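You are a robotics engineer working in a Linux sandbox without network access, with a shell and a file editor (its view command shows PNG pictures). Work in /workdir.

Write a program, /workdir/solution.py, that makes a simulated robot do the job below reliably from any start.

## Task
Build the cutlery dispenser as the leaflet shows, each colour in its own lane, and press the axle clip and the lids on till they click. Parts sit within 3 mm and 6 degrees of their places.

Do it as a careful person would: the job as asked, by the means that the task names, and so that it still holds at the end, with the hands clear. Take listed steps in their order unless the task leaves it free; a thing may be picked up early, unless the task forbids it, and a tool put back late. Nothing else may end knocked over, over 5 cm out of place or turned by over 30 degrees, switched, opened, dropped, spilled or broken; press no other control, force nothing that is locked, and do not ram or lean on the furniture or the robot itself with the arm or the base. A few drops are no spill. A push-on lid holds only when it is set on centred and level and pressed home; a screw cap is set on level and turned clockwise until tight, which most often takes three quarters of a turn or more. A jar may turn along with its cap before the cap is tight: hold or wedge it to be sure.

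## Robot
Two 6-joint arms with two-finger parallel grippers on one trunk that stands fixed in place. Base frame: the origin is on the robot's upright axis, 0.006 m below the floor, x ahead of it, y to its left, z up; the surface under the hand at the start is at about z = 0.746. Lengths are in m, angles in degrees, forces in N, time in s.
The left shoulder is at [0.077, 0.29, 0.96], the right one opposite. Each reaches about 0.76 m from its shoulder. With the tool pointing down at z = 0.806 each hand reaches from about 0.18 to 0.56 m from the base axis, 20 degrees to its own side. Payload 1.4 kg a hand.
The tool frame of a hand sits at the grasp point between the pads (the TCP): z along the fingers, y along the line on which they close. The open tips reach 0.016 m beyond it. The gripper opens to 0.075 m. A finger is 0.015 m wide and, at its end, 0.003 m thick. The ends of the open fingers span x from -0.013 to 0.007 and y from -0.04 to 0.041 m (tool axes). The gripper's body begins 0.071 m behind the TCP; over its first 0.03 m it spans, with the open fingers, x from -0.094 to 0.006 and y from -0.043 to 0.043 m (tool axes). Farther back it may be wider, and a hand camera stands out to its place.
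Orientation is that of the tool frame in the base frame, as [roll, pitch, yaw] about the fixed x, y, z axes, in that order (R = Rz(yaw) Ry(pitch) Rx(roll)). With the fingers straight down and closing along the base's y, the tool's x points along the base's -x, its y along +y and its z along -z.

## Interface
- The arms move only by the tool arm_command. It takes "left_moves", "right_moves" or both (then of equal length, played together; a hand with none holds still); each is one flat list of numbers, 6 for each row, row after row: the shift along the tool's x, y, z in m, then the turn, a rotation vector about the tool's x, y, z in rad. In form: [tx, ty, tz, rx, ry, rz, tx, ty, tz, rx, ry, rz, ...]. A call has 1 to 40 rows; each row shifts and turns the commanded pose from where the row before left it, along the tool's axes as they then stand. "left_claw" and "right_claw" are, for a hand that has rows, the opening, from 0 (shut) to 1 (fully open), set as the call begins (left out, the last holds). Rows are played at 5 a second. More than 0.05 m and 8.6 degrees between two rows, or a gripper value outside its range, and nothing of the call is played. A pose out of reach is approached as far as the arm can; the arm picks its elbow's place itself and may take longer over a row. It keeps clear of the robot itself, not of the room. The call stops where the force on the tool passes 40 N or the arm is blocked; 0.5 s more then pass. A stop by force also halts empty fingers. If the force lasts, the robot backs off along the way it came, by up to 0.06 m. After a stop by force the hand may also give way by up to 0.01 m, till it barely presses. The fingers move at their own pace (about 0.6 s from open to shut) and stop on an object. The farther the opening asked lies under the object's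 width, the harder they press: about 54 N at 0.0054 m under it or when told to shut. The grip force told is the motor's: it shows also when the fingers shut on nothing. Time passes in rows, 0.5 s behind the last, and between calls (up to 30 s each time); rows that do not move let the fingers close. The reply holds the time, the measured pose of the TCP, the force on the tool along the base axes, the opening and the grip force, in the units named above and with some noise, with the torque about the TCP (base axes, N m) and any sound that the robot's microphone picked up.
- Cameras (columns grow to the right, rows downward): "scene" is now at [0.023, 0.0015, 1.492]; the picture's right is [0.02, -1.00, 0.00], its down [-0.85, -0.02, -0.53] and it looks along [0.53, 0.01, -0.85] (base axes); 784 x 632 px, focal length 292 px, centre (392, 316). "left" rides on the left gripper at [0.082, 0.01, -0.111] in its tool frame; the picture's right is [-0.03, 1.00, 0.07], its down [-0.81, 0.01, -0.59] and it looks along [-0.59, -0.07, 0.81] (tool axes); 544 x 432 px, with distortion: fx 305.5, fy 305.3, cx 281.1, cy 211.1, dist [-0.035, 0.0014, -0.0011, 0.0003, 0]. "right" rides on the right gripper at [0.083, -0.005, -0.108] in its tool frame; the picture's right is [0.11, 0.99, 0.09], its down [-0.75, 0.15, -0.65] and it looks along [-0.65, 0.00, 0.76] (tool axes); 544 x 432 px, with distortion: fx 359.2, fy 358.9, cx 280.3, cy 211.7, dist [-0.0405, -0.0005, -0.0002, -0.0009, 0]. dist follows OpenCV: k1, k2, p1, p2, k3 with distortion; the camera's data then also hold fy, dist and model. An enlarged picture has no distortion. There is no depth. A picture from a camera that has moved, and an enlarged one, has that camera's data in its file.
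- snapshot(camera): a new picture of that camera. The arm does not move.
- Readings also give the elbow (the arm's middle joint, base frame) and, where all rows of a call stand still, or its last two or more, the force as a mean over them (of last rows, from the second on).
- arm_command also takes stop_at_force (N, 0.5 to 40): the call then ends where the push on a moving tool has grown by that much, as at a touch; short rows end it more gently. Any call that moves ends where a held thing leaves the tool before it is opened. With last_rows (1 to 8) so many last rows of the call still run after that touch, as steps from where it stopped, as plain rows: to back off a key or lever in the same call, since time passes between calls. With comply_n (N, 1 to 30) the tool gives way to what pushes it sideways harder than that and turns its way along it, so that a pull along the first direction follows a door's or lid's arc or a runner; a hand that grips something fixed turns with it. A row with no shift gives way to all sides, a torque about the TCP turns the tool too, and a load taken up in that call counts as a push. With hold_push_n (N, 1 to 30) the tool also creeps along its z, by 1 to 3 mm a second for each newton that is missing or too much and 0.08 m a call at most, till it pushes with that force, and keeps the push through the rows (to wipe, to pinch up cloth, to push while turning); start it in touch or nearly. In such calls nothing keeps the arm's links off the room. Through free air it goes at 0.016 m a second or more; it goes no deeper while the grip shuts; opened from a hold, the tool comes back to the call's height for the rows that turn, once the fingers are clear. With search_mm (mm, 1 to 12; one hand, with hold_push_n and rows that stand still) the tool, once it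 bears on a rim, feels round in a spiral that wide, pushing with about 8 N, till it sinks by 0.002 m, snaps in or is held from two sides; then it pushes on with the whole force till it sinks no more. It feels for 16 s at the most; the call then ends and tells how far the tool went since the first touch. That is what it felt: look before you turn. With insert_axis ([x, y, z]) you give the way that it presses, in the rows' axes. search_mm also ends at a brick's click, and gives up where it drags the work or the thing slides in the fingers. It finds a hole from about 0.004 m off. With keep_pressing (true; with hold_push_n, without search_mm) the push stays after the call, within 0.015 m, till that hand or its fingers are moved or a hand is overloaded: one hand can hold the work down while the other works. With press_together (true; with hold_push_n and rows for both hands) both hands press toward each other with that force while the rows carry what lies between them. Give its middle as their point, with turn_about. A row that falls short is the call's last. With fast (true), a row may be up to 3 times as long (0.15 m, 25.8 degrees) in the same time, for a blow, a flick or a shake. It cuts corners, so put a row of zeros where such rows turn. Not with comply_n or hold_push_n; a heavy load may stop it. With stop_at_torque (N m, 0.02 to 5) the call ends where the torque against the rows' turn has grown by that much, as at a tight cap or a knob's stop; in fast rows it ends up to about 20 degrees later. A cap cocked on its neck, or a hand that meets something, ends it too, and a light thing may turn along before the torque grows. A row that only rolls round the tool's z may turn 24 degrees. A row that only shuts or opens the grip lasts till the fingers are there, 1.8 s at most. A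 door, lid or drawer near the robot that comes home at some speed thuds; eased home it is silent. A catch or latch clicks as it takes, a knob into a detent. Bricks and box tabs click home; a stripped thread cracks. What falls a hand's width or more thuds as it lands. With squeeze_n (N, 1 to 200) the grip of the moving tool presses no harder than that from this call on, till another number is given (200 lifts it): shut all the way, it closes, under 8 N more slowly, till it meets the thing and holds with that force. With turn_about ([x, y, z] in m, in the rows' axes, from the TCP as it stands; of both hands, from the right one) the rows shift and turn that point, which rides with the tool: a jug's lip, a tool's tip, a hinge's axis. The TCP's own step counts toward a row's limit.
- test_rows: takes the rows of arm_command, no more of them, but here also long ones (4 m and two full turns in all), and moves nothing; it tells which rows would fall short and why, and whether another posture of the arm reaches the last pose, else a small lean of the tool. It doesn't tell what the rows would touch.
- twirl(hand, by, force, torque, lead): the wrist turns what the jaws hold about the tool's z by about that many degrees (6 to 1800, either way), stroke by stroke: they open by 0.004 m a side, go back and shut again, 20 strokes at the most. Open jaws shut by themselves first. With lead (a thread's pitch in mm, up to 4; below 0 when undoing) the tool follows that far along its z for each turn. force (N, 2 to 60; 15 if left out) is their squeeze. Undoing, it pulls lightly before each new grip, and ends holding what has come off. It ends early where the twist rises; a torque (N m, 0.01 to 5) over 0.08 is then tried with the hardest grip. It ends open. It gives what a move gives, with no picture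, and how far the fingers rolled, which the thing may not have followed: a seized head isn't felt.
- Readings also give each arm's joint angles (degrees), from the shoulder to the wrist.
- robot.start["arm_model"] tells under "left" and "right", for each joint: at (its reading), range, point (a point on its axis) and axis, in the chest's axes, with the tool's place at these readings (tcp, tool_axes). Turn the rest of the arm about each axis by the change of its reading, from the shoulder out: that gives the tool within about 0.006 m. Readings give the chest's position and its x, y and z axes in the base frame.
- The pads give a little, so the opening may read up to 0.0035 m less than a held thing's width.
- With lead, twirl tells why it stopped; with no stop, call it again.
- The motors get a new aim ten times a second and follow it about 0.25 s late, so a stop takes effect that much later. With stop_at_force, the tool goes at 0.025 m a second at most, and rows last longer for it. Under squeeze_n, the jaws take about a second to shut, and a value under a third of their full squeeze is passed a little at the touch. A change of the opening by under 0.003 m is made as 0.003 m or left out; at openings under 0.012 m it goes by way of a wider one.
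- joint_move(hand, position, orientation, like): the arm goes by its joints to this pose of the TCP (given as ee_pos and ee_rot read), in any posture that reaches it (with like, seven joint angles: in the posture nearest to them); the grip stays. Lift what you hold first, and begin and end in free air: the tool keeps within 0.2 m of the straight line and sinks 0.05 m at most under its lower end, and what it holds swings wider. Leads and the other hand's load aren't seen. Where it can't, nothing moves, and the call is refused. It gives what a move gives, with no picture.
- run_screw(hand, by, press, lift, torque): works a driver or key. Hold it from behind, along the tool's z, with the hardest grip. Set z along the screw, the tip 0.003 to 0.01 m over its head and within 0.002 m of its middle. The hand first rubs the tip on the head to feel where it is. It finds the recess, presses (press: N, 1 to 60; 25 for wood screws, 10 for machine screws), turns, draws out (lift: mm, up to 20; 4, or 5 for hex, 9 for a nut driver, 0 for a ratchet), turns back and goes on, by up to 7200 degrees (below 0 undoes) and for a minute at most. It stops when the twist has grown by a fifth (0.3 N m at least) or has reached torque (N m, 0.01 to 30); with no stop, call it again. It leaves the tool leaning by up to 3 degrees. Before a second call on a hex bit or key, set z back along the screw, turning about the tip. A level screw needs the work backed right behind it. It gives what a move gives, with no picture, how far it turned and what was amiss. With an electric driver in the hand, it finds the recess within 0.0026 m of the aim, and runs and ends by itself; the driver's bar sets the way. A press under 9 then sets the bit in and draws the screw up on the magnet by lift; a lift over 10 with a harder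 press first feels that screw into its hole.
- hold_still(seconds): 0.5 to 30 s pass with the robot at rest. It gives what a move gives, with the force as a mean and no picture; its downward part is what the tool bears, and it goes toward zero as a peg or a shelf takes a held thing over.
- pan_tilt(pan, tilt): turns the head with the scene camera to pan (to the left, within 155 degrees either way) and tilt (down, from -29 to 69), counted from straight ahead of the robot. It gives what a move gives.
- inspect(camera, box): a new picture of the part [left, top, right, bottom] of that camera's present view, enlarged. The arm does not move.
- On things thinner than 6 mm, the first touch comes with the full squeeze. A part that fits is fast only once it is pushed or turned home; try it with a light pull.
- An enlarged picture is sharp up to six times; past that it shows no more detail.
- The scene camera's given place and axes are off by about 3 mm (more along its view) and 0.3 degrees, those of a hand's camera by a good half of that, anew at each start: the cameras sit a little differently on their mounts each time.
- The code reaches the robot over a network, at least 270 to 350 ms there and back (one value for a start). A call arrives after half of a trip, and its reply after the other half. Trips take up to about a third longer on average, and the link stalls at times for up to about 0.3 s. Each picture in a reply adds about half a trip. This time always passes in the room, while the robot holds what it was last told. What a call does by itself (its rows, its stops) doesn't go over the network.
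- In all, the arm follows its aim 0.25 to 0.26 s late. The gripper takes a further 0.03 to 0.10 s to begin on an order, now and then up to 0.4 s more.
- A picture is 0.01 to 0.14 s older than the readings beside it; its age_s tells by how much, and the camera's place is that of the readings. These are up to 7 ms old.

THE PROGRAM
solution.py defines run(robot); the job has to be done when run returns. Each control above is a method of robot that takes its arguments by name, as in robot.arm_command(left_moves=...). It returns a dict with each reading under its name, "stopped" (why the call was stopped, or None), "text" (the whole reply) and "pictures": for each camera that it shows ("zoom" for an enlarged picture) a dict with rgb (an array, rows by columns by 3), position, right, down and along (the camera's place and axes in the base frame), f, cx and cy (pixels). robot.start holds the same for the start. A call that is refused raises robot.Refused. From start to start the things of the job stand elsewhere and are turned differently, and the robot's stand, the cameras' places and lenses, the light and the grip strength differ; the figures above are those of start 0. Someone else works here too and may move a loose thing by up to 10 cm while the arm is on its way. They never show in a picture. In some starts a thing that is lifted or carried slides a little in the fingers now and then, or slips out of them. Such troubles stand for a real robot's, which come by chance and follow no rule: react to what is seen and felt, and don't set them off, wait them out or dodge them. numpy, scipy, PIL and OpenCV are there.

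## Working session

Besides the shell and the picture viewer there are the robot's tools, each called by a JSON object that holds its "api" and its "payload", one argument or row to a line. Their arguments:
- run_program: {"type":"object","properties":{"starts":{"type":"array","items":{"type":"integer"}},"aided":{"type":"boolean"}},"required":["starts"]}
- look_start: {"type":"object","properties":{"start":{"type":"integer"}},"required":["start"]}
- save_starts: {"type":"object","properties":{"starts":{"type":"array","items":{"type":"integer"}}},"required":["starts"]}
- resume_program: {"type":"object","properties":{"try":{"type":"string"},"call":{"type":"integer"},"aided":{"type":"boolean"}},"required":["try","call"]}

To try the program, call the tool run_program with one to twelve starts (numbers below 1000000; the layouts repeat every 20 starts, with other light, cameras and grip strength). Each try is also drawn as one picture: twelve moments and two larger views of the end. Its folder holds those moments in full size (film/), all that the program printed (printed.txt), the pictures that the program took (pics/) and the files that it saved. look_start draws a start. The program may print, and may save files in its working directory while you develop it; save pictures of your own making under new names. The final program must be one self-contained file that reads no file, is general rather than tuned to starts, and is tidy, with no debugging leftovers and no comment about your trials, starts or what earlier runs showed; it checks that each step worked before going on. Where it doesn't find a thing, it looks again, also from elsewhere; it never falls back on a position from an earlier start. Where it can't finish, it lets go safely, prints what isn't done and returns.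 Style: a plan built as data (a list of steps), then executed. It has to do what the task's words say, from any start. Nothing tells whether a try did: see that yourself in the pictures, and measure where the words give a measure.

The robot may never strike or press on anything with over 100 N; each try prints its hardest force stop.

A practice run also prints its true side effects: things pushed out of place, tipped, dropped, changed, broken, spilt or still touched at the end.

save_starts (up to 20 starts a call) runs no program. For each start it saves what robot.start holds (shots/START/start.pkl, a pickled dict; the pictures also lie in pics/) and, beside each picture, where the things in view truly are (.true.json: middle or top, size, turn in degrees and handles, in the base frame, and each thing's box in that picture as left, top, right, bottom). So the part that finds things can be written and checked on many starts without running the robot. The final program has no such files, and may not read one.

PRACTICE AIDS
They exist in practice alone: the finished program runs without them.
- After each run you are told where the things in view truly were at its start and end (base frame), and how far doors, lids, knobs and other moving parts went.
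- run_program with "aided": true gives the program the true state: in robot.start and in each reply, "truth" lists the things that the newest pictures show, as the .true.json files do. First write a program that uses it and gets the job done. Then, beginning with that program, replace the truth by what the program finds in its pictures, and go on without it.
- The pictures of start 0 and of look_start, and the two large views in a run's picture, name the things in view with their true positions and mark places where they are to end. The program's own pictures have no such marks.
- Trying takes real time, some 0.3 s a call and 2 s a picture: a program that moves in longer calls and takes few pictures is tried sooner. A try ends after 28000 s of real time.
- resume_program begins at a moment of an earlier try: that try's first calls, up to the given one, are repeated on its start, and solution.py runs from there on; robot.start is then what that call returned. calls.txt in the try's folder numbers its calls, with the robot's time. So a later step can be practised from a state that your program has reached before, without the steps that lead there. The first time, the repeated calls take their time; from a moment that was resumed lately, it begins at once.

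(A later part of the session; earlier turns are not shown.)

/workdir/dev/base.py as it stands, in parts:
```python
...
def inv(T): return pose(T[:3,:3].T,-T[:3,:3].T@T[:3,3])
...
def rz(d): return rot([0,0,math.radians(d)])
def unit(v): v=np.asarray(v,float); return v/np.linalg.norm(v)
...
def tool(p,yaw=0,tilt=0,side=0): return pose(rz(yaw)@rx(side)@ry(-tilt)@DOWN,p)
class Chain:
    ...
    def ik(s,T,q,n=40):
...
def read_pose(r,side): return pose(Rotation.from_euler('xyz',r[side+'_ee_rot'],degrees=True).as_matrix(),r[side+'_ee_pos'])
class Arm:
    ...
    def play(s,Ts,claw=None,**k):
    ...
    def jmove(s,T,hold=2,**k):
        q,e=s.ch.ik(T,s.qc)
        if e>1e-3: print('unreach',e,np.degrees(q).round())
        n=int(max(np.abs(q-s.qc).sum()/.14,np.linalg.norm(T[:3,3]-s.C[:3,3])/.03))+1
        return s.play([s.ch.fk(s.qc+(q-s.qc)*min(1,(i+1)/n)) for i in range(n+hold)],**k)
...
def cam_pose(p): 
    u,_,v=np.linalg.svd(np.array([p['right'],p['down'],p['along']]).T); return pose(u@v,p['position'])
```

View /workdir/tmp/a.png

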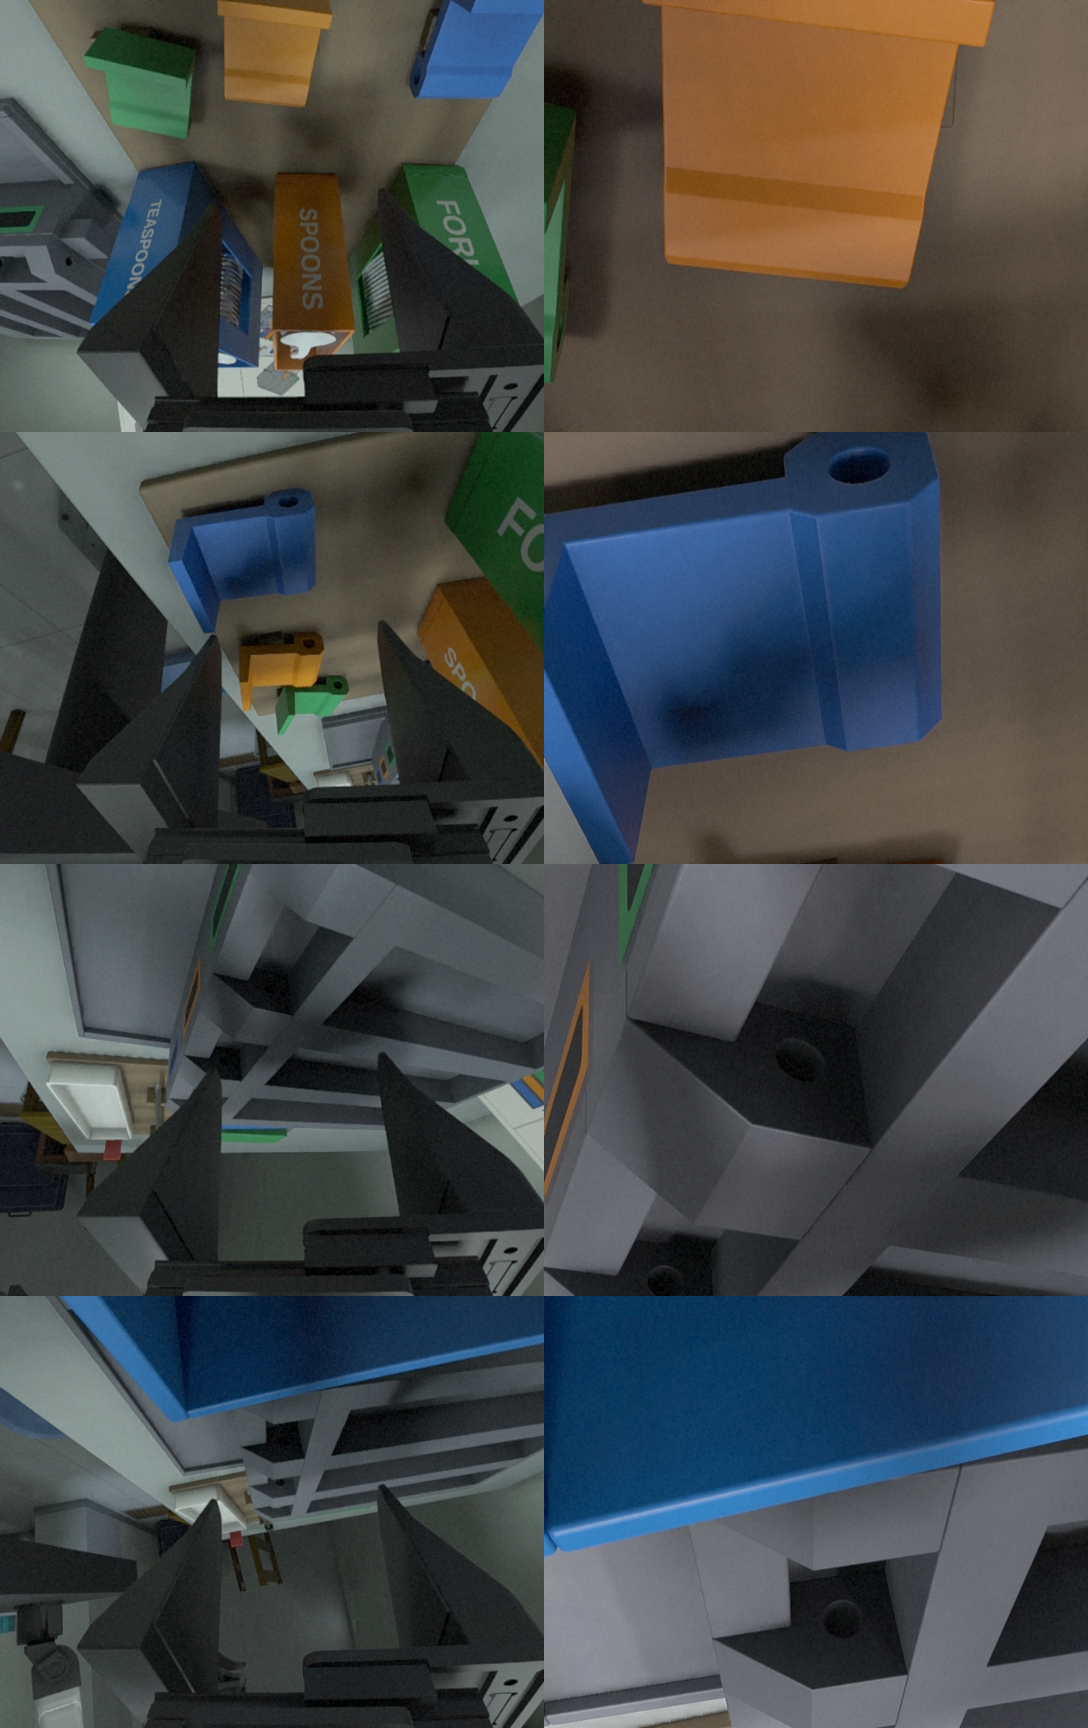

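View /workdir/tmp/b.png

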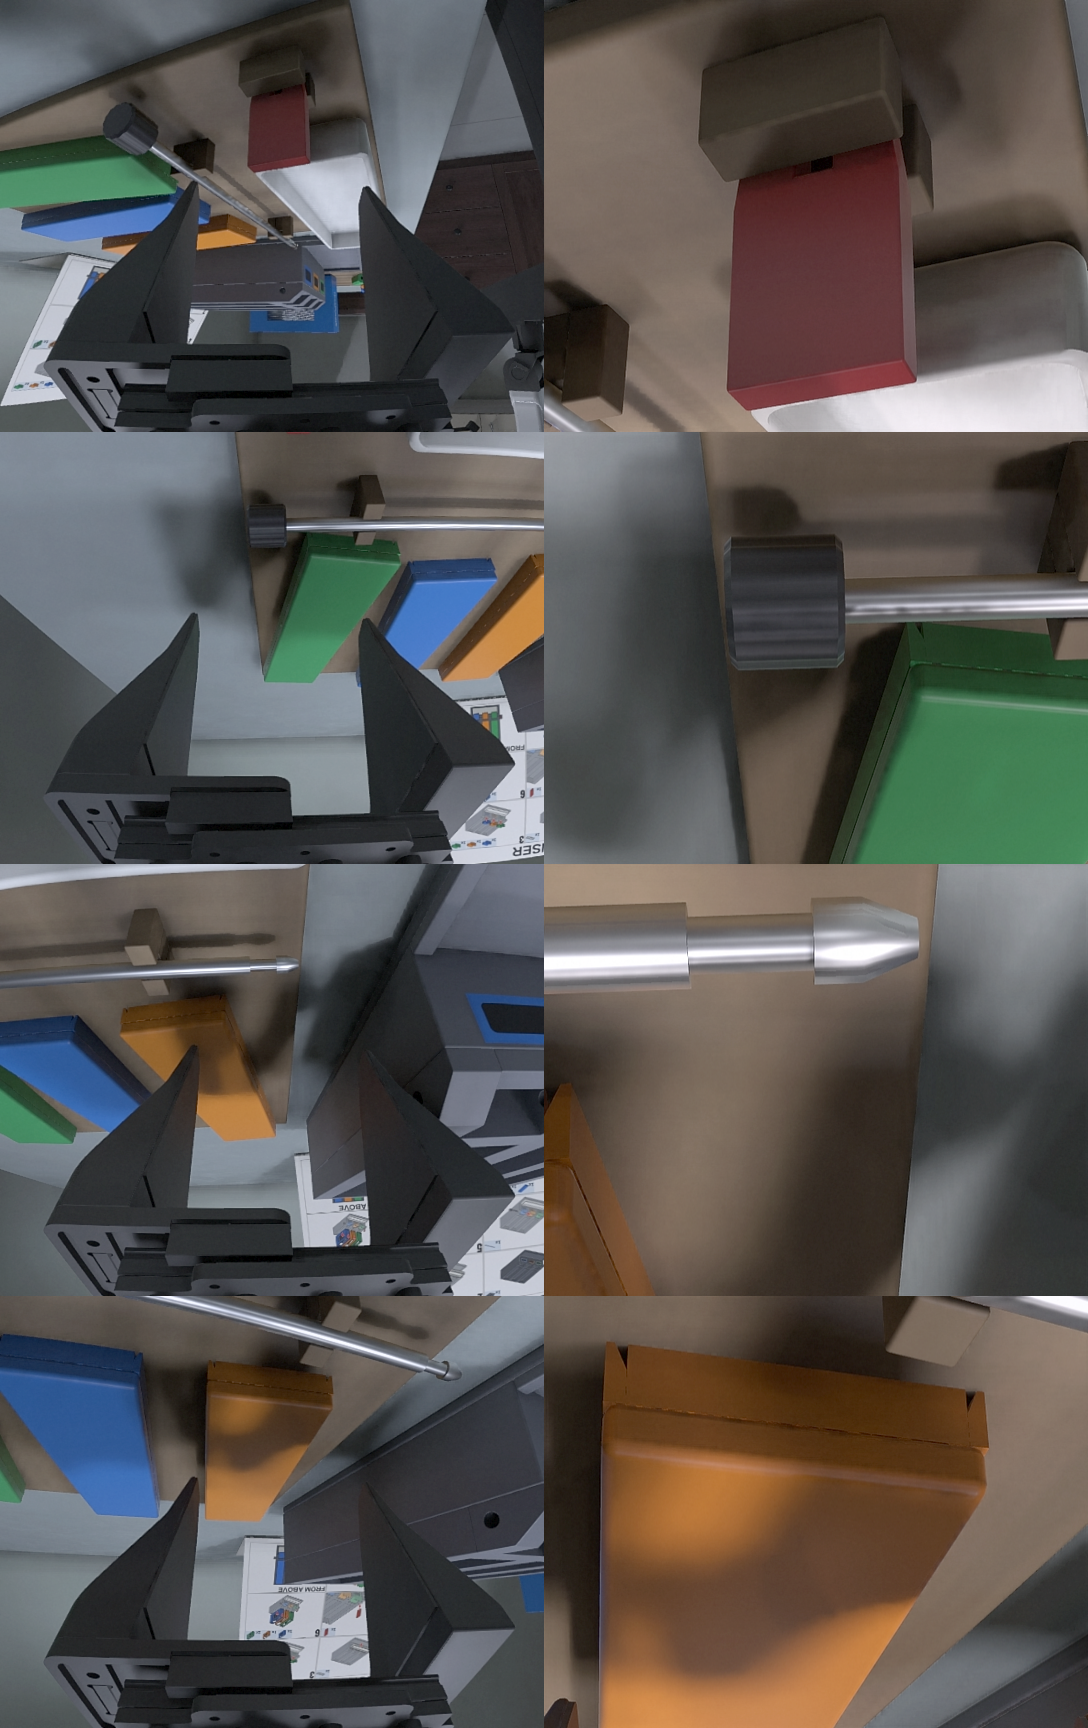

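View /workdir/tmp/c.png

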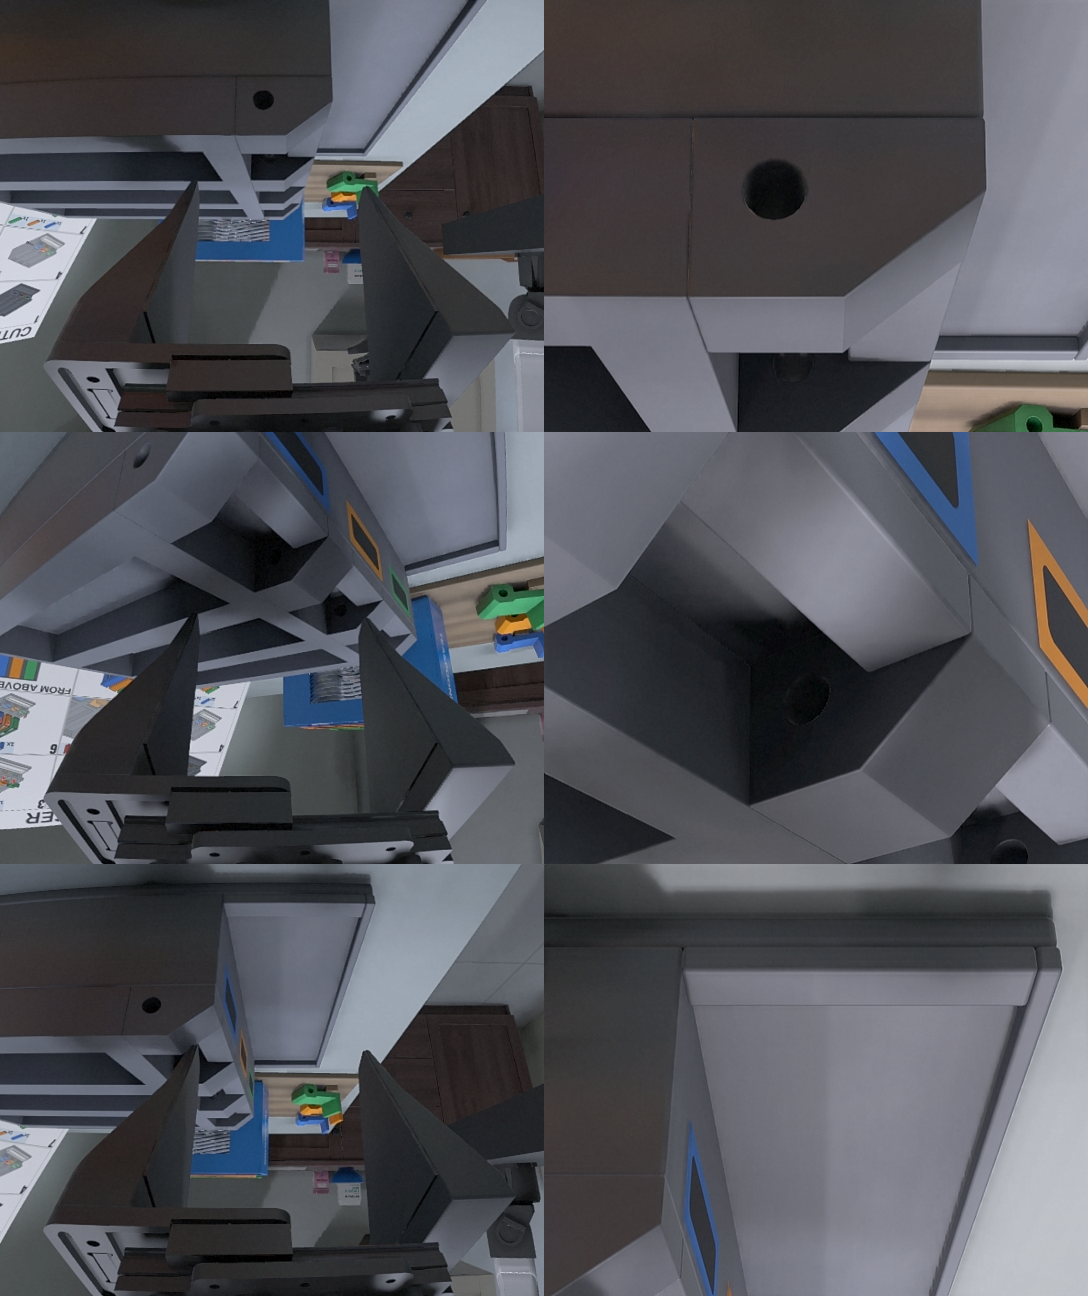

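```bash
cd /workdir; cat > dev/bp.py <<'E'
from base import *
Z=pickle.load(open('../runs/003_start3/z.pkl','rb'))
s=1.081;h=.7455
def bp(p,uv,z):
    C=cam_pose(p); d=C[:3,:3]@[(uv[0]-p['cx'])/p['f'],(uv[1]-p['cy'])/p['f'],1]
    return C[:3,3]+d*(z-C[2,3])/d[2]
p=Z['stand']['pictures']['zoom']
top=h+.079*s
a,b,c,d=[bp(p,u,top) for u in [(212,36),(591,47),(170,329),(608,345)]]
ex=unit(a+b-c-d); ey=np.cross([0,0,1],ex); o=(c+d)/2
print(np.degrees(np.arctan2(ex[1],ex[0])),o)
def L(n,pts,z):
    print(n,z,[tuple((np.array([ex,ey])@(bp(p,u,h+z*s/1000)-o)/s*1000).round(1).tolist()) for u in pts])
L('top',[(212,36),(591,47),(170,329),(608,345)],79)
L('pg',[(240,44),(322,46),(207,305),(300,308)],79)
L('po',[(359,48),(441,50),(342,311),(436,314)],79)
L('pb',[(479,52),(563,54),(479,316),(574,319)],79)
L('slots',[(206,331),(294,334),(345,337),(431,339),(483,341),(571,344)],79)
L('boss',[(292,364),(342,366)],79)
for z in (54,57,60): L('pfloor',[(400,78),(390,360)],z)
for z in (60,64,68): L('shelf',[(385,386),(385,410),(385,420)],z)
for z in (48,52,56): L('ledge',[(135,344),(129,396),(163,398)],z)
for z in (10,14,18): L('tray',[(158,583),(602,601),(175,460),(190,461),(177,577),(584,594)],z)
for z in (30,40,50): L('frame',[(337,423),(433,426),(338,446),(433,450)],z)
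p=Z['left']['pictures']['zoom']
def D(n,pts,z):
    P=[bp(p,u,h+z*s/1000) for u in pts]
    print(n,z,[round(np.linalg.norm(P[i]-P[i-1])/s*1000,1) for i in range(len(P))],np.mean(P,0).round(4))
D('mag',[(428,34),(503,38),(401,282),(317,272)],119)
p=Z['right']['pictures']['zoom']
D('axle',[(145,394),(157,394),(163,394),(179,393),(246,391),(531,379),(608,376),(646,373)],26)
E
cd dev; python3 bp.py; cd ..; python3 -c "
import cv2,numpy as np
a=cv2.imread('runs/003_start3/pics/011_zoom.png')[300:632,110:630]
b=cv2.imread('runs/003_start3/pics/013_zoom.png')[300:632,130:650]
M=cv2.resize(np.vstack([a,b]),None,fx=2,fy=2,interpolation=cv2.INTER_CUBIC)
cv2.imwrite('tmp/a.png',np.clip(M*2.0,0,255).astype('uint8'))"
```

```text
-3.292862127633818 [ 0.48983918 -0.02377989  0.830899  ]
top 79 [(199.0, 105.4), (201.0, -105.4), (-0.6, 105.0), (0.6, -105.0)]
pg 79 [(193.5, 89.3), (194.3, 43.7), (14.5, 88.7), (14.9, 43.4)]
po 79 [(193.7, 23.1), (194.5, -22.4), (14.2, 22.9), (14.7, -22.7)]
pb 79 [(194.0, -43.4), (194.7, -89.8), (14.5, -43.5), (15.1, -89.3)]
slots 79 [(-0.9, 87.6), (-0.5, 45.2), (-1.1, 20.7), (-0.1, -20.5), (-0.1, -45.4), (0.3, -87.4)]
boss 79 [(-17.8, 44.9), (-17.8, 21.2)]
pfloor 54 [(196.1, -0.2), (3.6, -1.3)]
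pfloor 57 [(193.2, -0.3), (1.5, -1.3)]
pfloor 60 [(190.3, -0.3), (-0.5, -1.3)]
shelf 60 [(-15.7, 0.6), (-29.3, 0.1), (-34.9, -0.1)]
shelf 64 [(-18.3, 0.6), (-31.8, 0.1), (-37.3, -0.1)]
shelf 68 [(-20.9, 0.6), (-34.3, 0.1), (-39.8, -0.1)]
ledge 48 [(10.8, 126.9), (-20.0, 125.7), (-20.3, 108.9)]
ledge 52 [(8.1, 126.1), (-22.5, 124.9), (-22.9, 108.2)]
ledge 56 [(5.4, 125.3), (-25.1, 124.1), (-25.4, 107.6)]
tray 10 [(-100.5, 105.1), (-99.1, -106.3), (-32.9, 104.9), (-33.1, 97.3), (-96.9, 96.4), (-96.0, -97.9)]
tray 14 [(-102.4, 104.5), (-101.1, -105.7), (-35.2, 104.3), (-35.4, 96.7), (-98.8, 95.8), (-97.9, -97.4)]
tray 18 [(-104.3, 103.9), (-103.0, -105.1), (-37.5, 103.7), (-37.7, 96.2), (-100.8, 95.3), (-99.8, -96.8)]
frame 30 [(-19.3, 23.8), (-18.6, -23.9), (-32.5, 22.6), (-32.4, -24.1)]
frame 40 [(-25.4, 23.4), (-24.8, -23.6), (-38.4, 22.2), (-38.3, -23.8)]
frame 50 [(-31.6, 23.0), (-30.9, -23.3), (-44.3, 21.8), (-44.3, -23.5)]
mag 119 [np.float64(173.7), np.float64(44.6), np.float64(176.7), np.float64(44.7)] [0.5709 0.2643 0.8741]
axle 26 [np.float64(249.3), np.float64(5.9), np.float64(2.9), np.float64(7.9), np.float64(33.0), np.float64(141.7), np.float64(38.5), np.float64(19.4)] [ 0.4446 -0.2892  0.7736]
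```

View /workdir/tmp/a.png

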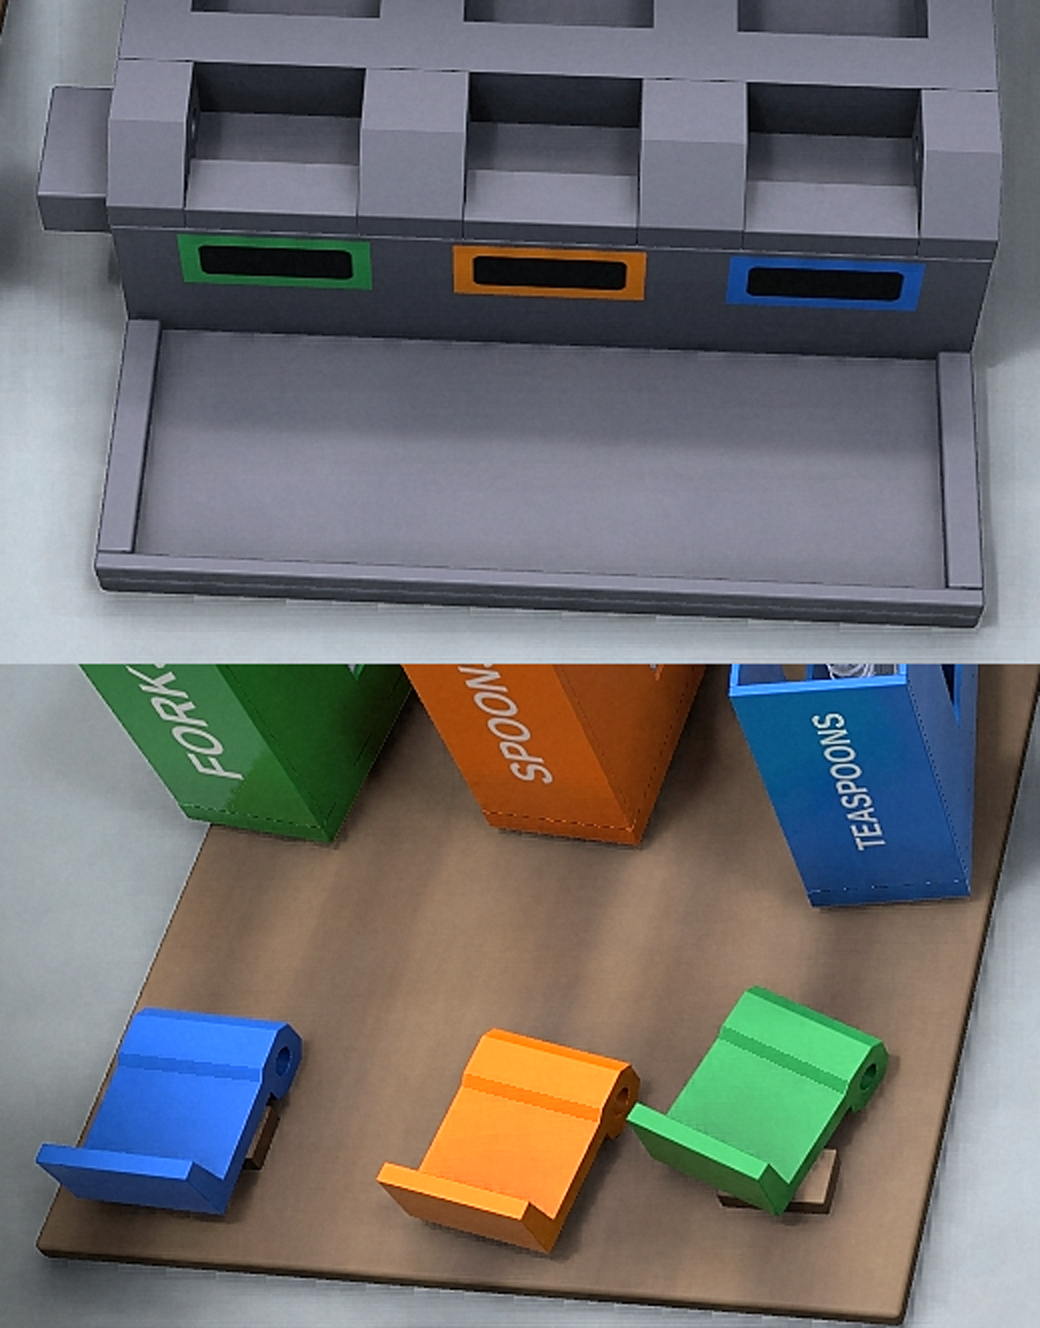

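```bash
cd /workdir; cat > dev/e2.py <<'E'
def run(robot):
    A={s:Arm(robot,s) for s in ('left','right')}
    PARK={'left':tool((.25,.47,1.0)),'right':tool((.25,-.47,1.0))}
    for s in A: A[s].jmove(PARK[s])
    r=robot.snapshot(camera='scene'); tr={t['name']:t for t in r['truth']} if isinstance(r['truth'],list) else {t['name']:t for t in r['truth']['things']}
    p=r['pictures']['scene']
    out=dict(start=dict(robot.start),truth=tr,scene=p,zooms=[],views=[])
    for names in (['dispenser stand'],['magazine board','green magazine','blue magazine','orange magazine'],['axle board','axle clip']):
        b=np.array([tr[n]['box'] for n in names])
        out['zooms'].append(robot.inspect(camera='scene',box=[float(v) for v in np.r_[b[:,:2].min(0)-6,b[:,2:].max(0)+6]])['pictures']['zoom'])
    rng=np.random.default_rng(int(p['f']*10))
    st=np.array(tr['dispenser stand']['centre'])
    for s,sg in (('left',1),('right',-1)):
        a=A[s]; X=inv(read_pose(robot.start,s))@cam_pose(robot.start['pictures'][s]); n=0
        while n<22:
            T=tool((rng.uniform(.3,.58),sg*rng.uniform(-.1,.42),rng.uniform(.86,1.0)),rng.uniform(-95,95),rng.uniform(-10,45),rng.uniform(-15,15))
            C=T@X
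            pts=[(T@np.r_[v,1])[:3] for v in ([0,0,.016],[.11,0,-.1],[-.095,0,-.07])]
            if any(q[2]<(.94 if q[1]>.05 and q[0]>.38 else .875) for q in pts): continue
            d=C[:3,:3]@[0,-.3,1]; hit=C[:3,3]+d*(.79-C[2,3])/d[2]
            if d[2]>-.3 or not(.40<hit[0]<.62 and abs(hit[1]-st[1])<.33): continue
            q,e=a.ch.ik(T,a.qc)
            if e>1e-4 or np.any(q<a.ch.lim[:,0]+.05) or np.any(q>a.ch.lim[:,1]-.05): continue
            for U in (a.C.copy(),T.copy()):
                if U[2,3]<.96:
                    U[2,3]=.96; U[0,3]-=.03; a.jmove(U,hold=0)
            r=a.jmove(T,hold=4); n+=1
            out['views'].append(dict(side=s,r={k:v for k,v in r.items() if k not in('text','truth')},q=a.q,qc=a.qc,pic=robot.snapshot(camera=s)['pictures'][s]))
        U=a.C.copy(); U[2,3]=1.0; U[0,3]-=.05; a.jmove(U,hold=0); a.jmove(PARK[s])
    out['fingers']=[]
    for w in (.66,.3,.08,0):
        for s in A:
            r=A[s].play([A[s].C]*4,claw=w)
            out['fingers'].append(dict(side=s,r={k:v for k,v in r.items() if k not in('text','truth')},pic=robot.snapshot(camera=s)['pictures'][s]))
    pickle.dump(out,open('z.pkl','wb'))
E
cat dev/base.py dev/e2.py > solution.py
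```

```text
(no output)
```

{"api": "run_program", "payload": {
  "starts": [3,4,14,23,11,6],
  "aided": true
}}

```text
start 3: the program crashed; ended at 4 s after 3 calls; force stops 0; side effects: none; picture: runs/006_start3/film.png
truly, at the start (base frame, m): dispenser stand middle [0.54, -0.014, 0.788], turned -93.0 degrees; catch tray middle [0.371, -0.287, 0.767], turned 92.0 degrees; green lever middle [0.383, 0.203, 0.772], turned -115.0 degrees; green magazine middle [0.573, 0.356, 0.813], turned 78.0 degrees; orange lever middle [0.372, 0.271, 0.772], turned -106.0 degrees; orange magazine middle [0.57, 0.266, 0.813], turned 81.0 degrees; blue lever middle [0.382, 0.369, 0.772], turned -97.0 degrees; blue magazine middle [0.547, 0.184, 0.813], turned -86.0 degrees; lever axle middle [0.442, -0.315, 0.773], turned -178.0 degrees; green magazine lid middle [0.569, -0.401, 0.764], turned 83.0 degrees; orange magazine lid middle [0.575, -0.225, 0.764], turned 99.0 degrees; blue magazine lid middle [0.587, -0.313, 0.764], turned 94.0 degrees; axle clip middle [0.376, -0.43, 0.778], turned 92.0 degrees; magazine board middle [0.498, 0.268, 0.754], turned -95.0 degrees; axle board middle [0.51, -0.312, 0.761], turned -88.0 degrees
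truly, at the end (base frame, m): dispenser stand middle [0.54, -0.014, 0.788], turned -93.0 degrees; catch tray middle [0.371, -0.287, 0.767], turned 92.0 degrees; green lever middle [0.383, 0.203, 0.772], turned -115.0 degrees; green magazine middle [0.573, 0.356, 0.813], turned 78.0 degrees; orange lever middle [0.372, 0.271, 0.772], turned -106.0 degrees; orange magazine middle [0.57, 0.266, 0.813], turned 81.0 degrees; blue lever middle [0.382, 0.369, 0.772], turned -97.0 degrees; blue magazine middle [0.547, 0.184, 0.813], turned -86.0 degrees; lever axle middle [0.442, -0.315, 0.773], turned -178.0 degrees; green magazine lid middle [0.569, -0.401, 0.764], turned 83.0 degrees; orange magazine lid middle [0.575, -0.225, 0.764], turned 99.0 degrees; blue magazine lid middle [0.587, -0.313, 0.764], turned 94.0 degrees; axle clip middle [0.376, -0.43, 0.778], turned 92.0 degrees; axle board middle [0.51, -0.312, 0.761], turned -88.0 degrees; magazine board middle [0.498, 0.268, 0.754], turned -95.0 degrees
Traceback (most recent call last):
  File "solution.py", line 83, in run
    b=np.array([tr[n]['box'] for n in names])
                ~~~~~^^^^^^^
KeyError: 'box'

start 4: the program crashed; ended at 8 s after 3 calls; force stops 0; side effects: none; picture: runs/006_start4/film.png
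truly, at the start (base frame, m): dispenser stand middle [0.625, -0.034, 0.778], turned -96.0 degrees; catch tray middle [0.337, -0.259, 0.76], turned 88.0 degrees; green lever middle [0.434, 0.347, 0.765], turned -100.0 degrees; green magazine middle [0.606, 0.308, 0.801], turned 79.0 degrees; orange lever middle [0.422, 0.243, 0.765], turned -127.0 degrees; orange magazine middle [0.583, 0.244, 0.801], turned 87.0 degrees; blue lever middle [0.411, 0.175, 0.765], turned -89.0 degrees; blue magazine middle [0.577, 0.17, 0.801], turned 83.0 degrees; lever axle middle [0.398, -0.288, 0.765], turned 178.0 degrees; green magazine lid middle [0.521, -0.218, 0.757], turned 89.0 degrees; orange magazine lid middle [0.507, -0.299, 0.757], turned 83.0 degrees; blue magazine lid middle [0.524, -0.375, 0.757], turned 85.0 degrees; axle clip middle [0.33, -0.365, 0.769], turned 91.0 degrees; axle board middle [0.458, -0.29, 0.754], turned -92.0 degrees; magazine board middle [0.528, 0.244, 0.749], turned -101.0 degrees
truly, at the end (base frame, m): dispenser stand middle [0.625, -0.034, 0.778], turned -96.0 degrees; catch tray middle [0.337, -0.259, 0.76], turned 88.0 degrees; green lever middle [0.434, 0.347, 0.765], turned -100.0 degrees; green magazine middle [0.606, 0.308, 0.801], turned 79.0 degrees; orange lever middle [0.422, 0.243, 0.765], turned -127.0 degrees; orange magazine middle [0.583, 0.244, 0.801], turned 87.0 degrees; blue lever middle [0.411, 0.175, 0.765], turned -89.0 degrees; blue magazine middle [0.577, 0.17, 0.801], turned 83.0 degrees; lever axle middle [0.398, -0.288, 0.765], turned 178.0 degrees; green magazine lid middle [0.521, -0.218, 0.757], turned 89.0 degrees; orange magazine lid middle [0.507, -0.299, 0.757], turned 83.0 degrees; blue magazine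 lid middle [0.524, -0.375, 0.757], turned 85.0 degrees; axle clip middle [0.33, -0.365, 0.769], turned 91.0 degrees; axle board middle [0.458, -0.29, 0.754], turned -92.0 degrees; magazine board middle [0.528, 0.244, 0.749], turned -101.0 degrees
Traceback (most recent call last):
  File "solution.py", line 83, in run
    b=np.array([tr[n]['box'] for n in names])
                ~~~~~^^^^^^^
KeyError: 'box'

start 14: the program crashed; ended at 7 s after 3 calls; force stops 0; side effects: none; picture: runs/006_start14/film.png
truly, at the start (base frame, m): dispenser stand middle [0.528, -0.128, 0.788], turned -99.0 degrees; catch tray middle [0.375, -0.356, 0.767], turned 78.0 degrees; green lever middle [0.391, 0.256, 0.772], turned -112.0 degrees; green magazine middle [0.541, 0.177, 0.814], turned 82.0 degrees; orange lever middle [0.393, 0.184, 0.772], turned -107.0 degrees; orange magazine middle [0.55, 0.087, 0.814], turned -91.0 degrees; blue lever middle [0.387, 0.098, 0.772], turned -89.0 degrees; blue magazine middle [0.538, 0.253, 0.814], turned 73.0 degrees; lever axle middle [0.426, -0.392, 0.774], turned 171.0 degrees; green magazine lid middle [0.549, -0.42, 0.764], turned -101.0 degrees; orange magazine lid middle [0.587, -0.312, 0.764], turned 82.0 degrees; blue magazine lid middle [0.54, -0.512, 0.764], turned 80.0 degrees; axle clip middle [0.356, -0.474, 0.778], turned 71.0 degrees; axle board middle [0.494, -0.402, 0.761], turned -99.0 degrees; magazine board middle [0.493, 0.192, 0.754], turned -92.0 degrees
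truly, at the end (base frame, m): dispenser stand middle [0.528, -0.128, 0.788], turned -99.0 degrees; catch tray middle [0.375, -0.356, 0.767], turned 78.0 degrees; green lever middle [0.391, 0.256, 0.772], turned -112.0 degrees; green magazine middle [0.541, 0.177, 0.814], turned 82.0 degrees; orange lever middle [0.393, 0.184, 0.772], turned -107.0 degrees; orange magazine middle [0.55, 0.087, 0.814], turned -91.0 degrees; blue lever middle [0.387, 0.098, 0.772], turned -89.0 degrees; blue magazine middle [0.538, 0.253, 0.814], turned 73.0 degrees; lever axle middle [0.426, -0.392, 0.774], turned 171.0 degrees; green magazine lid middle [0.549, -0.42, 0.764], turned -101.0 degrees; orange magazine lid middle [0.587, -0.312, 0.764], turned 82.0 degrees; blue magazine lid middle [0.54, -0.512, 0.764], turned 80.0 degrees; axle clip middle [0.356, -0.474, 0.778], turned 71.0 degrees; axle board middle [0.494, -0.402, 0.761], turned -99.0 degrees; magazine board middle [0.493, 0.192, 0.754], turned -92.0 degrees
Traceback (most recent call last):
  File "solution.py", line 83, in run
    b=np.array([tr[n]['box'] for n in names])
                ~~~~~^^^^^^^
KeyError: 'box'

start 23: the program crashed; ended at 11 s after 3 calls; force stops 0; side effects: none; picture: runs/006_start23/film.png
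truly, at the start (base frame, m): dispenser stand middle [0.54, -0.015, 0.788], turned -93.0 degrees; catch tray middle [0.371, -0.287, 0.767], turned 92.0 degrees; green lever middle [0.383, 0.203, 0.772], turned -115.0 degrees; green magazine middle [0.573, 0.356, 0.813], turned 78.0 degrees; orange lever middle [0.372, 0.271, 0.772], turned -106.0 degrees; orange magazine middle [0.57, 0.266, 0.813], turned 81.0 degrees; blue lever middle [0.382, 0.369, 0.772], turned -98.0 degrees; blue magazine middle [0.547, 0.183, 0.813], turned -86.0 degrees; lever axle middle [0.442, -0.315, 0.773], turned -178.0 degrees; green magazine lid middle [0.568, -0.401, 0.764], turned 83.0 degrees; orange magazine lid middle [0.575, -0.226, 0.764], turned 99.0 degrees; blue magazine lid middle [0.587, -0.313, 0.764], turned 94.0 degrees; axle clip middle [0.376, -0.431, 0.778], turned 92.0 degrees; magazine board middle [0.498, 0.268, 0.754], turned -95.0 degrees; axle board middle [0.51, -0.312, 0.761], turned -88.0 degrees
truly, at the end (base frame, m): dispenser stand middle [0.54, -0.015, 0.788], turned -93.0 degrees; catch tray middle [0.371, -0.287, 0.767], turned 92.0 degrees; green lever middle [0.383, 0.203, 0.772], turned -115.0 degrees; green magazine middle [0.573, 0.356, 0.813], turned 78.0 degrees; orange lever middle [0.372, 0.271, 0.772], turned -106.0 degrees; orange magazine middle [0.57, 0.266, 0.813], turned 81.0 degrees; blue lever middle [0.382, 0.369, 0.772], turned -98.0 degrees; blue magazine middle [0.547, 0.183, 0.813], turned -86.0 degrees; lever axle middle [0.442, -0.315, 0.773], turned -178.0 degrees; green magazine lid middle [0.568, -0.401, 0.764], turned 83.0 degrees; orange magazine lid middle [0.575, -0.226, 0.764], turned 99.0 degrees; blue magazine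 lid middle [0.587, -0.313, 0.764], turned 94.0 degrees; axle clip middle [0.376, -0.431, 0.778], turned 92.0 degrees; axle board middle [0.51, -0.312, 0.761], turned -88.0 degrees; magazine board middle [0.498, 0.268, 0.754], turned -95.0 degrees
Traceback (most recent call last):
  File "solution.py", line 83, in run
    b=np.array([tr[n]['box'] for n in names])
                ~~~~~^^^^^^^
KeyError: 'box'

start 11: the program crashed; ended at 8 s after 3 calls; force stops 0; side effects: none; picture: runs/006_start11/film.png
truly, at the start (base frame, m): dispenser stand middle [0.545, 0.009, 0.781], turned -96.0 degrees; catch tray middle [0.409, -0.197, 0.763], turned 65.0 degrees; green lever middle [0.415, 0.209, 0.769], turned -83.0 degrees; green magazine middle [0.562, 0.401, 0.805], turned -89.0 degrees; orange lever middle [0.372, 0.359, 0.769], turned -76.0 degrees; orange magazine middle [0.589, 0.32, 0.805], turned -92.0 degrees; blue lever middle [0.385, 0.287, 0.769], turned -76.0 degrees; blue magazine middle [0.589, 0.233, 0.805], turned 93.0 degrees; lever axle middle [0.453, -0.247, 0.769], turned 155.0 degrees; green magazine lid middle [0.567, -0.302, 0.76], turned 69.0 degrees; orange magazine lid middle [0.534, -0.36, 0.76], turned 68.0 degrees; blue magazine lid middle [0.586, -0.223, 0.76], turned -119.0 degrees; axle clip middle [0.356, -0.31, 0.772], turned -116.0 degrees; axle board middle [0.507, -0.272, 0.757], turned -115.0 degrees; magazine board middle [0.508, 0.306, 0.753], turned -76.0 degrees
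truly, at the end (base frame, m): dispenser stand middle [0.545, 0.009, 0.781], turned -96.0 degrees; catch tray middle [0.409, -0.197, 0.763], turned 65.0 degrees; green lever middle [0.415, 0.209, 0.769], turned -83.0 degrees; green magazine middle [0.562, 0.401, 0.805], turned -89.0 degrees; orange lever middle [0.372, 0.359, 0.769], turned -76.0 degrees; orange magazine middle [0.589, 0.32, 0.805], turned -92.0 degrees; blue lever middle [0.385, 0.287, 0.769], turned -76.0 degrees; blue magazine middle [0.589, 0.233, 0.805], turned 93.0 degrees; lever axle middle [0.453, -0.247, 0.769], turned 155.0 degrees; green magazine lid middle [0.567, -0.302, 0.76], turned 69.0 degrees; orange magazine lid middle [0.534, -0.36, 0.76], turned 68.0 degrees; blue magazine lid middle [0.586, -0.223, 0.76], turned -119.0 degrees; axle clip middle [0.356, -0.31, 0.772], turned -116.0 degrees; magazine board middle [0.508, 0.306, 0.753], turned -76.0 degrees; axle board middle [0.507, -0.272, 0.757], turned -115.0 degrees
Traceback (most recent call last):
  File "solution.py", line 83, in run
    b=np.array([tr[n]['box'] for n in names])
                ~~~~~^^^^^^^
KeyError: 'box'

start 6: the program crashed; ended at 8 s after 3 calls; force stops 0; side effects: none; picture: runs/006_start6/film.png
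truly, at the start (base frame, m): dispenser stand middle [0.573, 0.056, 0.776], turned -85.0 degrees; catch tray middle [0.387, -0.194, 0.756], turned 85.0 degrees; green lever middle [0.388, 0.263, 0.763], turned -74.0 degrees; green magazine middle [0.553, 0.25, 0.801], turned -74.0 degrees; orange lever middle [0.382, 0.397, 0.763], turned -66.0 degrees; orange magazine middle [0.548, 0.413, 0.801], turned -95.0 degrees; blue lever middle [0.389, 0.323, 0.763], turned -73.0 degrees; blue magazine middle [0.537, 0.337, 0.801], turned 86.0 degrees; lever axle middle [0.45, -0.229, 0.762], turned 175.0 degrees; green magazine lid middle [0.575, -0.319, 0.753], turned -104.0 degrees; orange magazine lid middle [0.582, -0.241, 0.753], turned 85.0 degrees; blue magazine lid middle [0.578, -0.169, 0.753], turned -97.0 degrees; axle clip middle [0.368, -0.313, 0.766], turned -80.0 degrees; magazine board middle [0.498, 0.337, 0.745], turned -86.0 degrees; axle board middle [0.515, -0.235, 0.75], turned -95.0 degrees
truly, at the end (base frame, m): dispenser stand middle [0.573, 0.056, 0.776], turned -85.0 degrees; catch tray middle [0.387, -0.194, 0.756], turned 85.0 degrees; green lever middle [0.388, 0.263, 0.763], turned -74.0 degrees; green magazine middle [0.553, 0.25, 0.801], turned -74.0 degrees; orange lever middle [0.382, 0.397, 0.763], turned -66.0 degrees; orange magazine middle [0.548, 0.413, 0.801], turned -95.0 degrees; blue lever middle [0.389, 0.323, 0.763], turned -73.0 degrees; blue magazine middle [0.537, 0.337, 0.801], turned 86.0 degrees; lever axle middle [0.45, -0.229, 0.762], turned 175.0 degrees; green magazine lid middle [0.575, -0.319, 0.753], turned -104.0 degrees; orange magazine lid middle [0.582, -0.241, 0.753], turned 85.0 degrees; blue magazine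 lid middle [0.578, -0.169, 0.753], turned -97.0 degrees; axle clip middle [0.368, -0.313, 0.766], turned -80.0 degrees; magazine board middle [0.498, 0.337, 0.745], turned -86.0 degrees; axle board middle [0.515, -0.235, 0.75], turned -95.0 degrees
Traceback (most recent call last):
  File "solution.py", line 83, in run
    b=np.array([tr[n]['box'] for n in names])
                ~~~~~^^^^^^^
KeyError: 'box'
```

```bash
cd /workdir; du -sh runs/*; df -h . | tail -1
```

```text
1.1M	runs/002_start3
30M	runs/003_start3
4.6M	runs/004_start3
31M	runs/005_start3
4.7M	runs/006_start11
5.0M	runs/006_start14
5.1M	runs/006_start23
4.5M	runs/006_start3
4.6M	runs/006_start4
5.0M	runs/006_start6
/dev/vda        252G  1.5G   80G   2% /
```

```bash
cd /workdir; python3 - <<'E'
s=open('dev/e2.py').read()
s=s.replace("b=np.array([tr[n]['box'] for n in names])","b=np.array([box(tr[n],p) for n in names])")
s='''def box(t,p):
    C=inv(cam_pose(p))
    P=np.array([[a,b,c] for a in(-.5,.5) for b in (-.5,.5) for c in (-.5,.5)])*t['size']@rz(t['yaw']).T+t['centre']
    P=P@C[:3,:3].T+C[:3,3]; u=P[:,:2]/P[:,2:]*p['f']+[p['cx'],p['cy']]
    return np.r_[u.min(0),u.max(0)]
'''+s
open('dev/e2.py','w').write(s)
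E
cat dev/base.py dev/e2.py > solution.py; rm -rf runs/006*
```

```text
(no output)
```

{"api": "run_program", "payload": {
  "starts": [3],
  "aided": true
}}

```text
start 3: the program ran to its end; ended at 385 s after 167 calls; force stops 0; side effects: none; picture: runs/007_start3/film.png
truly, at the start (base frame, m): dispenser stand middle [0.54, -0.014, 0.788], turned -93.0 degrees; catch tray middle [0.371, -0.287, 0.767], turned 92.0 degrees; green lever middle [0.383, 0.203, 0.772], turned -115.0 degrees; green magazine middle [0.573, 0.356, 0.813], turned 78.0 degrees; orange lever middle [0.372, 0.271, 0.772], turned -106.0 degrees; orange magazine middle [0.57, 0.266, 0.813], turned 81.0 degrees; blue lever middle [0.382, 0.369, 0.772], turned -97.0 degrees; blue magazine middle [0.547, 0.184, 0.813], turned -86.0 degrees; lever axle middle [0.442, -0.315, 0.773], turned -178.0 degrees; green magazine lid middle [0.569, -0.401, 0.764], turned 83.0 degrees; orange magazine lid middle [0.575, -0.225, 0.764], turned 99.0 degrees; blue magazine lid middle [0.587, -0.313, 0.764], turned 94.0 degrees; axle clip middle [0.376, -0.43, 0.778], turned 92.0 degrees; magazine board middle [0.498, 0.268, 0.754], turned -95.0 degrees; axle board middle [0.51, -0.312, 0.761], turned -88.0 degrees
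truly, at the end (base frame, m): dispenser stand middle [0.54, -0.014, 0.788], turned -93.0 degrees; catch tray middle [0.371, -0.287, 0.767], turned 92.0 degrees; green lever middle [0.383, 0.203, 0.772], turned -115.0 degrees; green magazine middle [0.573, 0.356, 0.813], turned 78.0 degrees; orange lever middle [0.372, 0.271, 0.772], turned -106.0 degrees; orange magazine middle [0.57, 0.266, 0.813], turned 81.0 degrees; blue lever middle [0.382, 0.369, 0.772], turned -97.0 degrees; blue magazine middle [0.547, 0.184, 0.813], turned -86.0 degrees; lever axle middle [0.442, -0.315, 0.773], turned -178.0 degrees; green magazine lid middle [0.569, -0.401, 0.764], turned 83.0 degrees; orange magazine lid middle [0.575, -0.225, 0.764], turned 99.0 degrees; blue magazine lid middle [0.587, -0.313, 0.764], turned 94.0 degrees; axle clip middle [0.376, -0.43, 0.778], turned 92.0 degrees; axle board middle [0.51, -0.312, 0.761], turned -88.0 degrees; magazine board middle [0.498, 0.268, 0.754], turned -95.0 degrees
unreach 0.023577955159862846 [ 6. 42. 53. 88. 87. 71.]
unreach 0.023575968876742497 [ 6. 42. 53. 88. 87. 71.]
```

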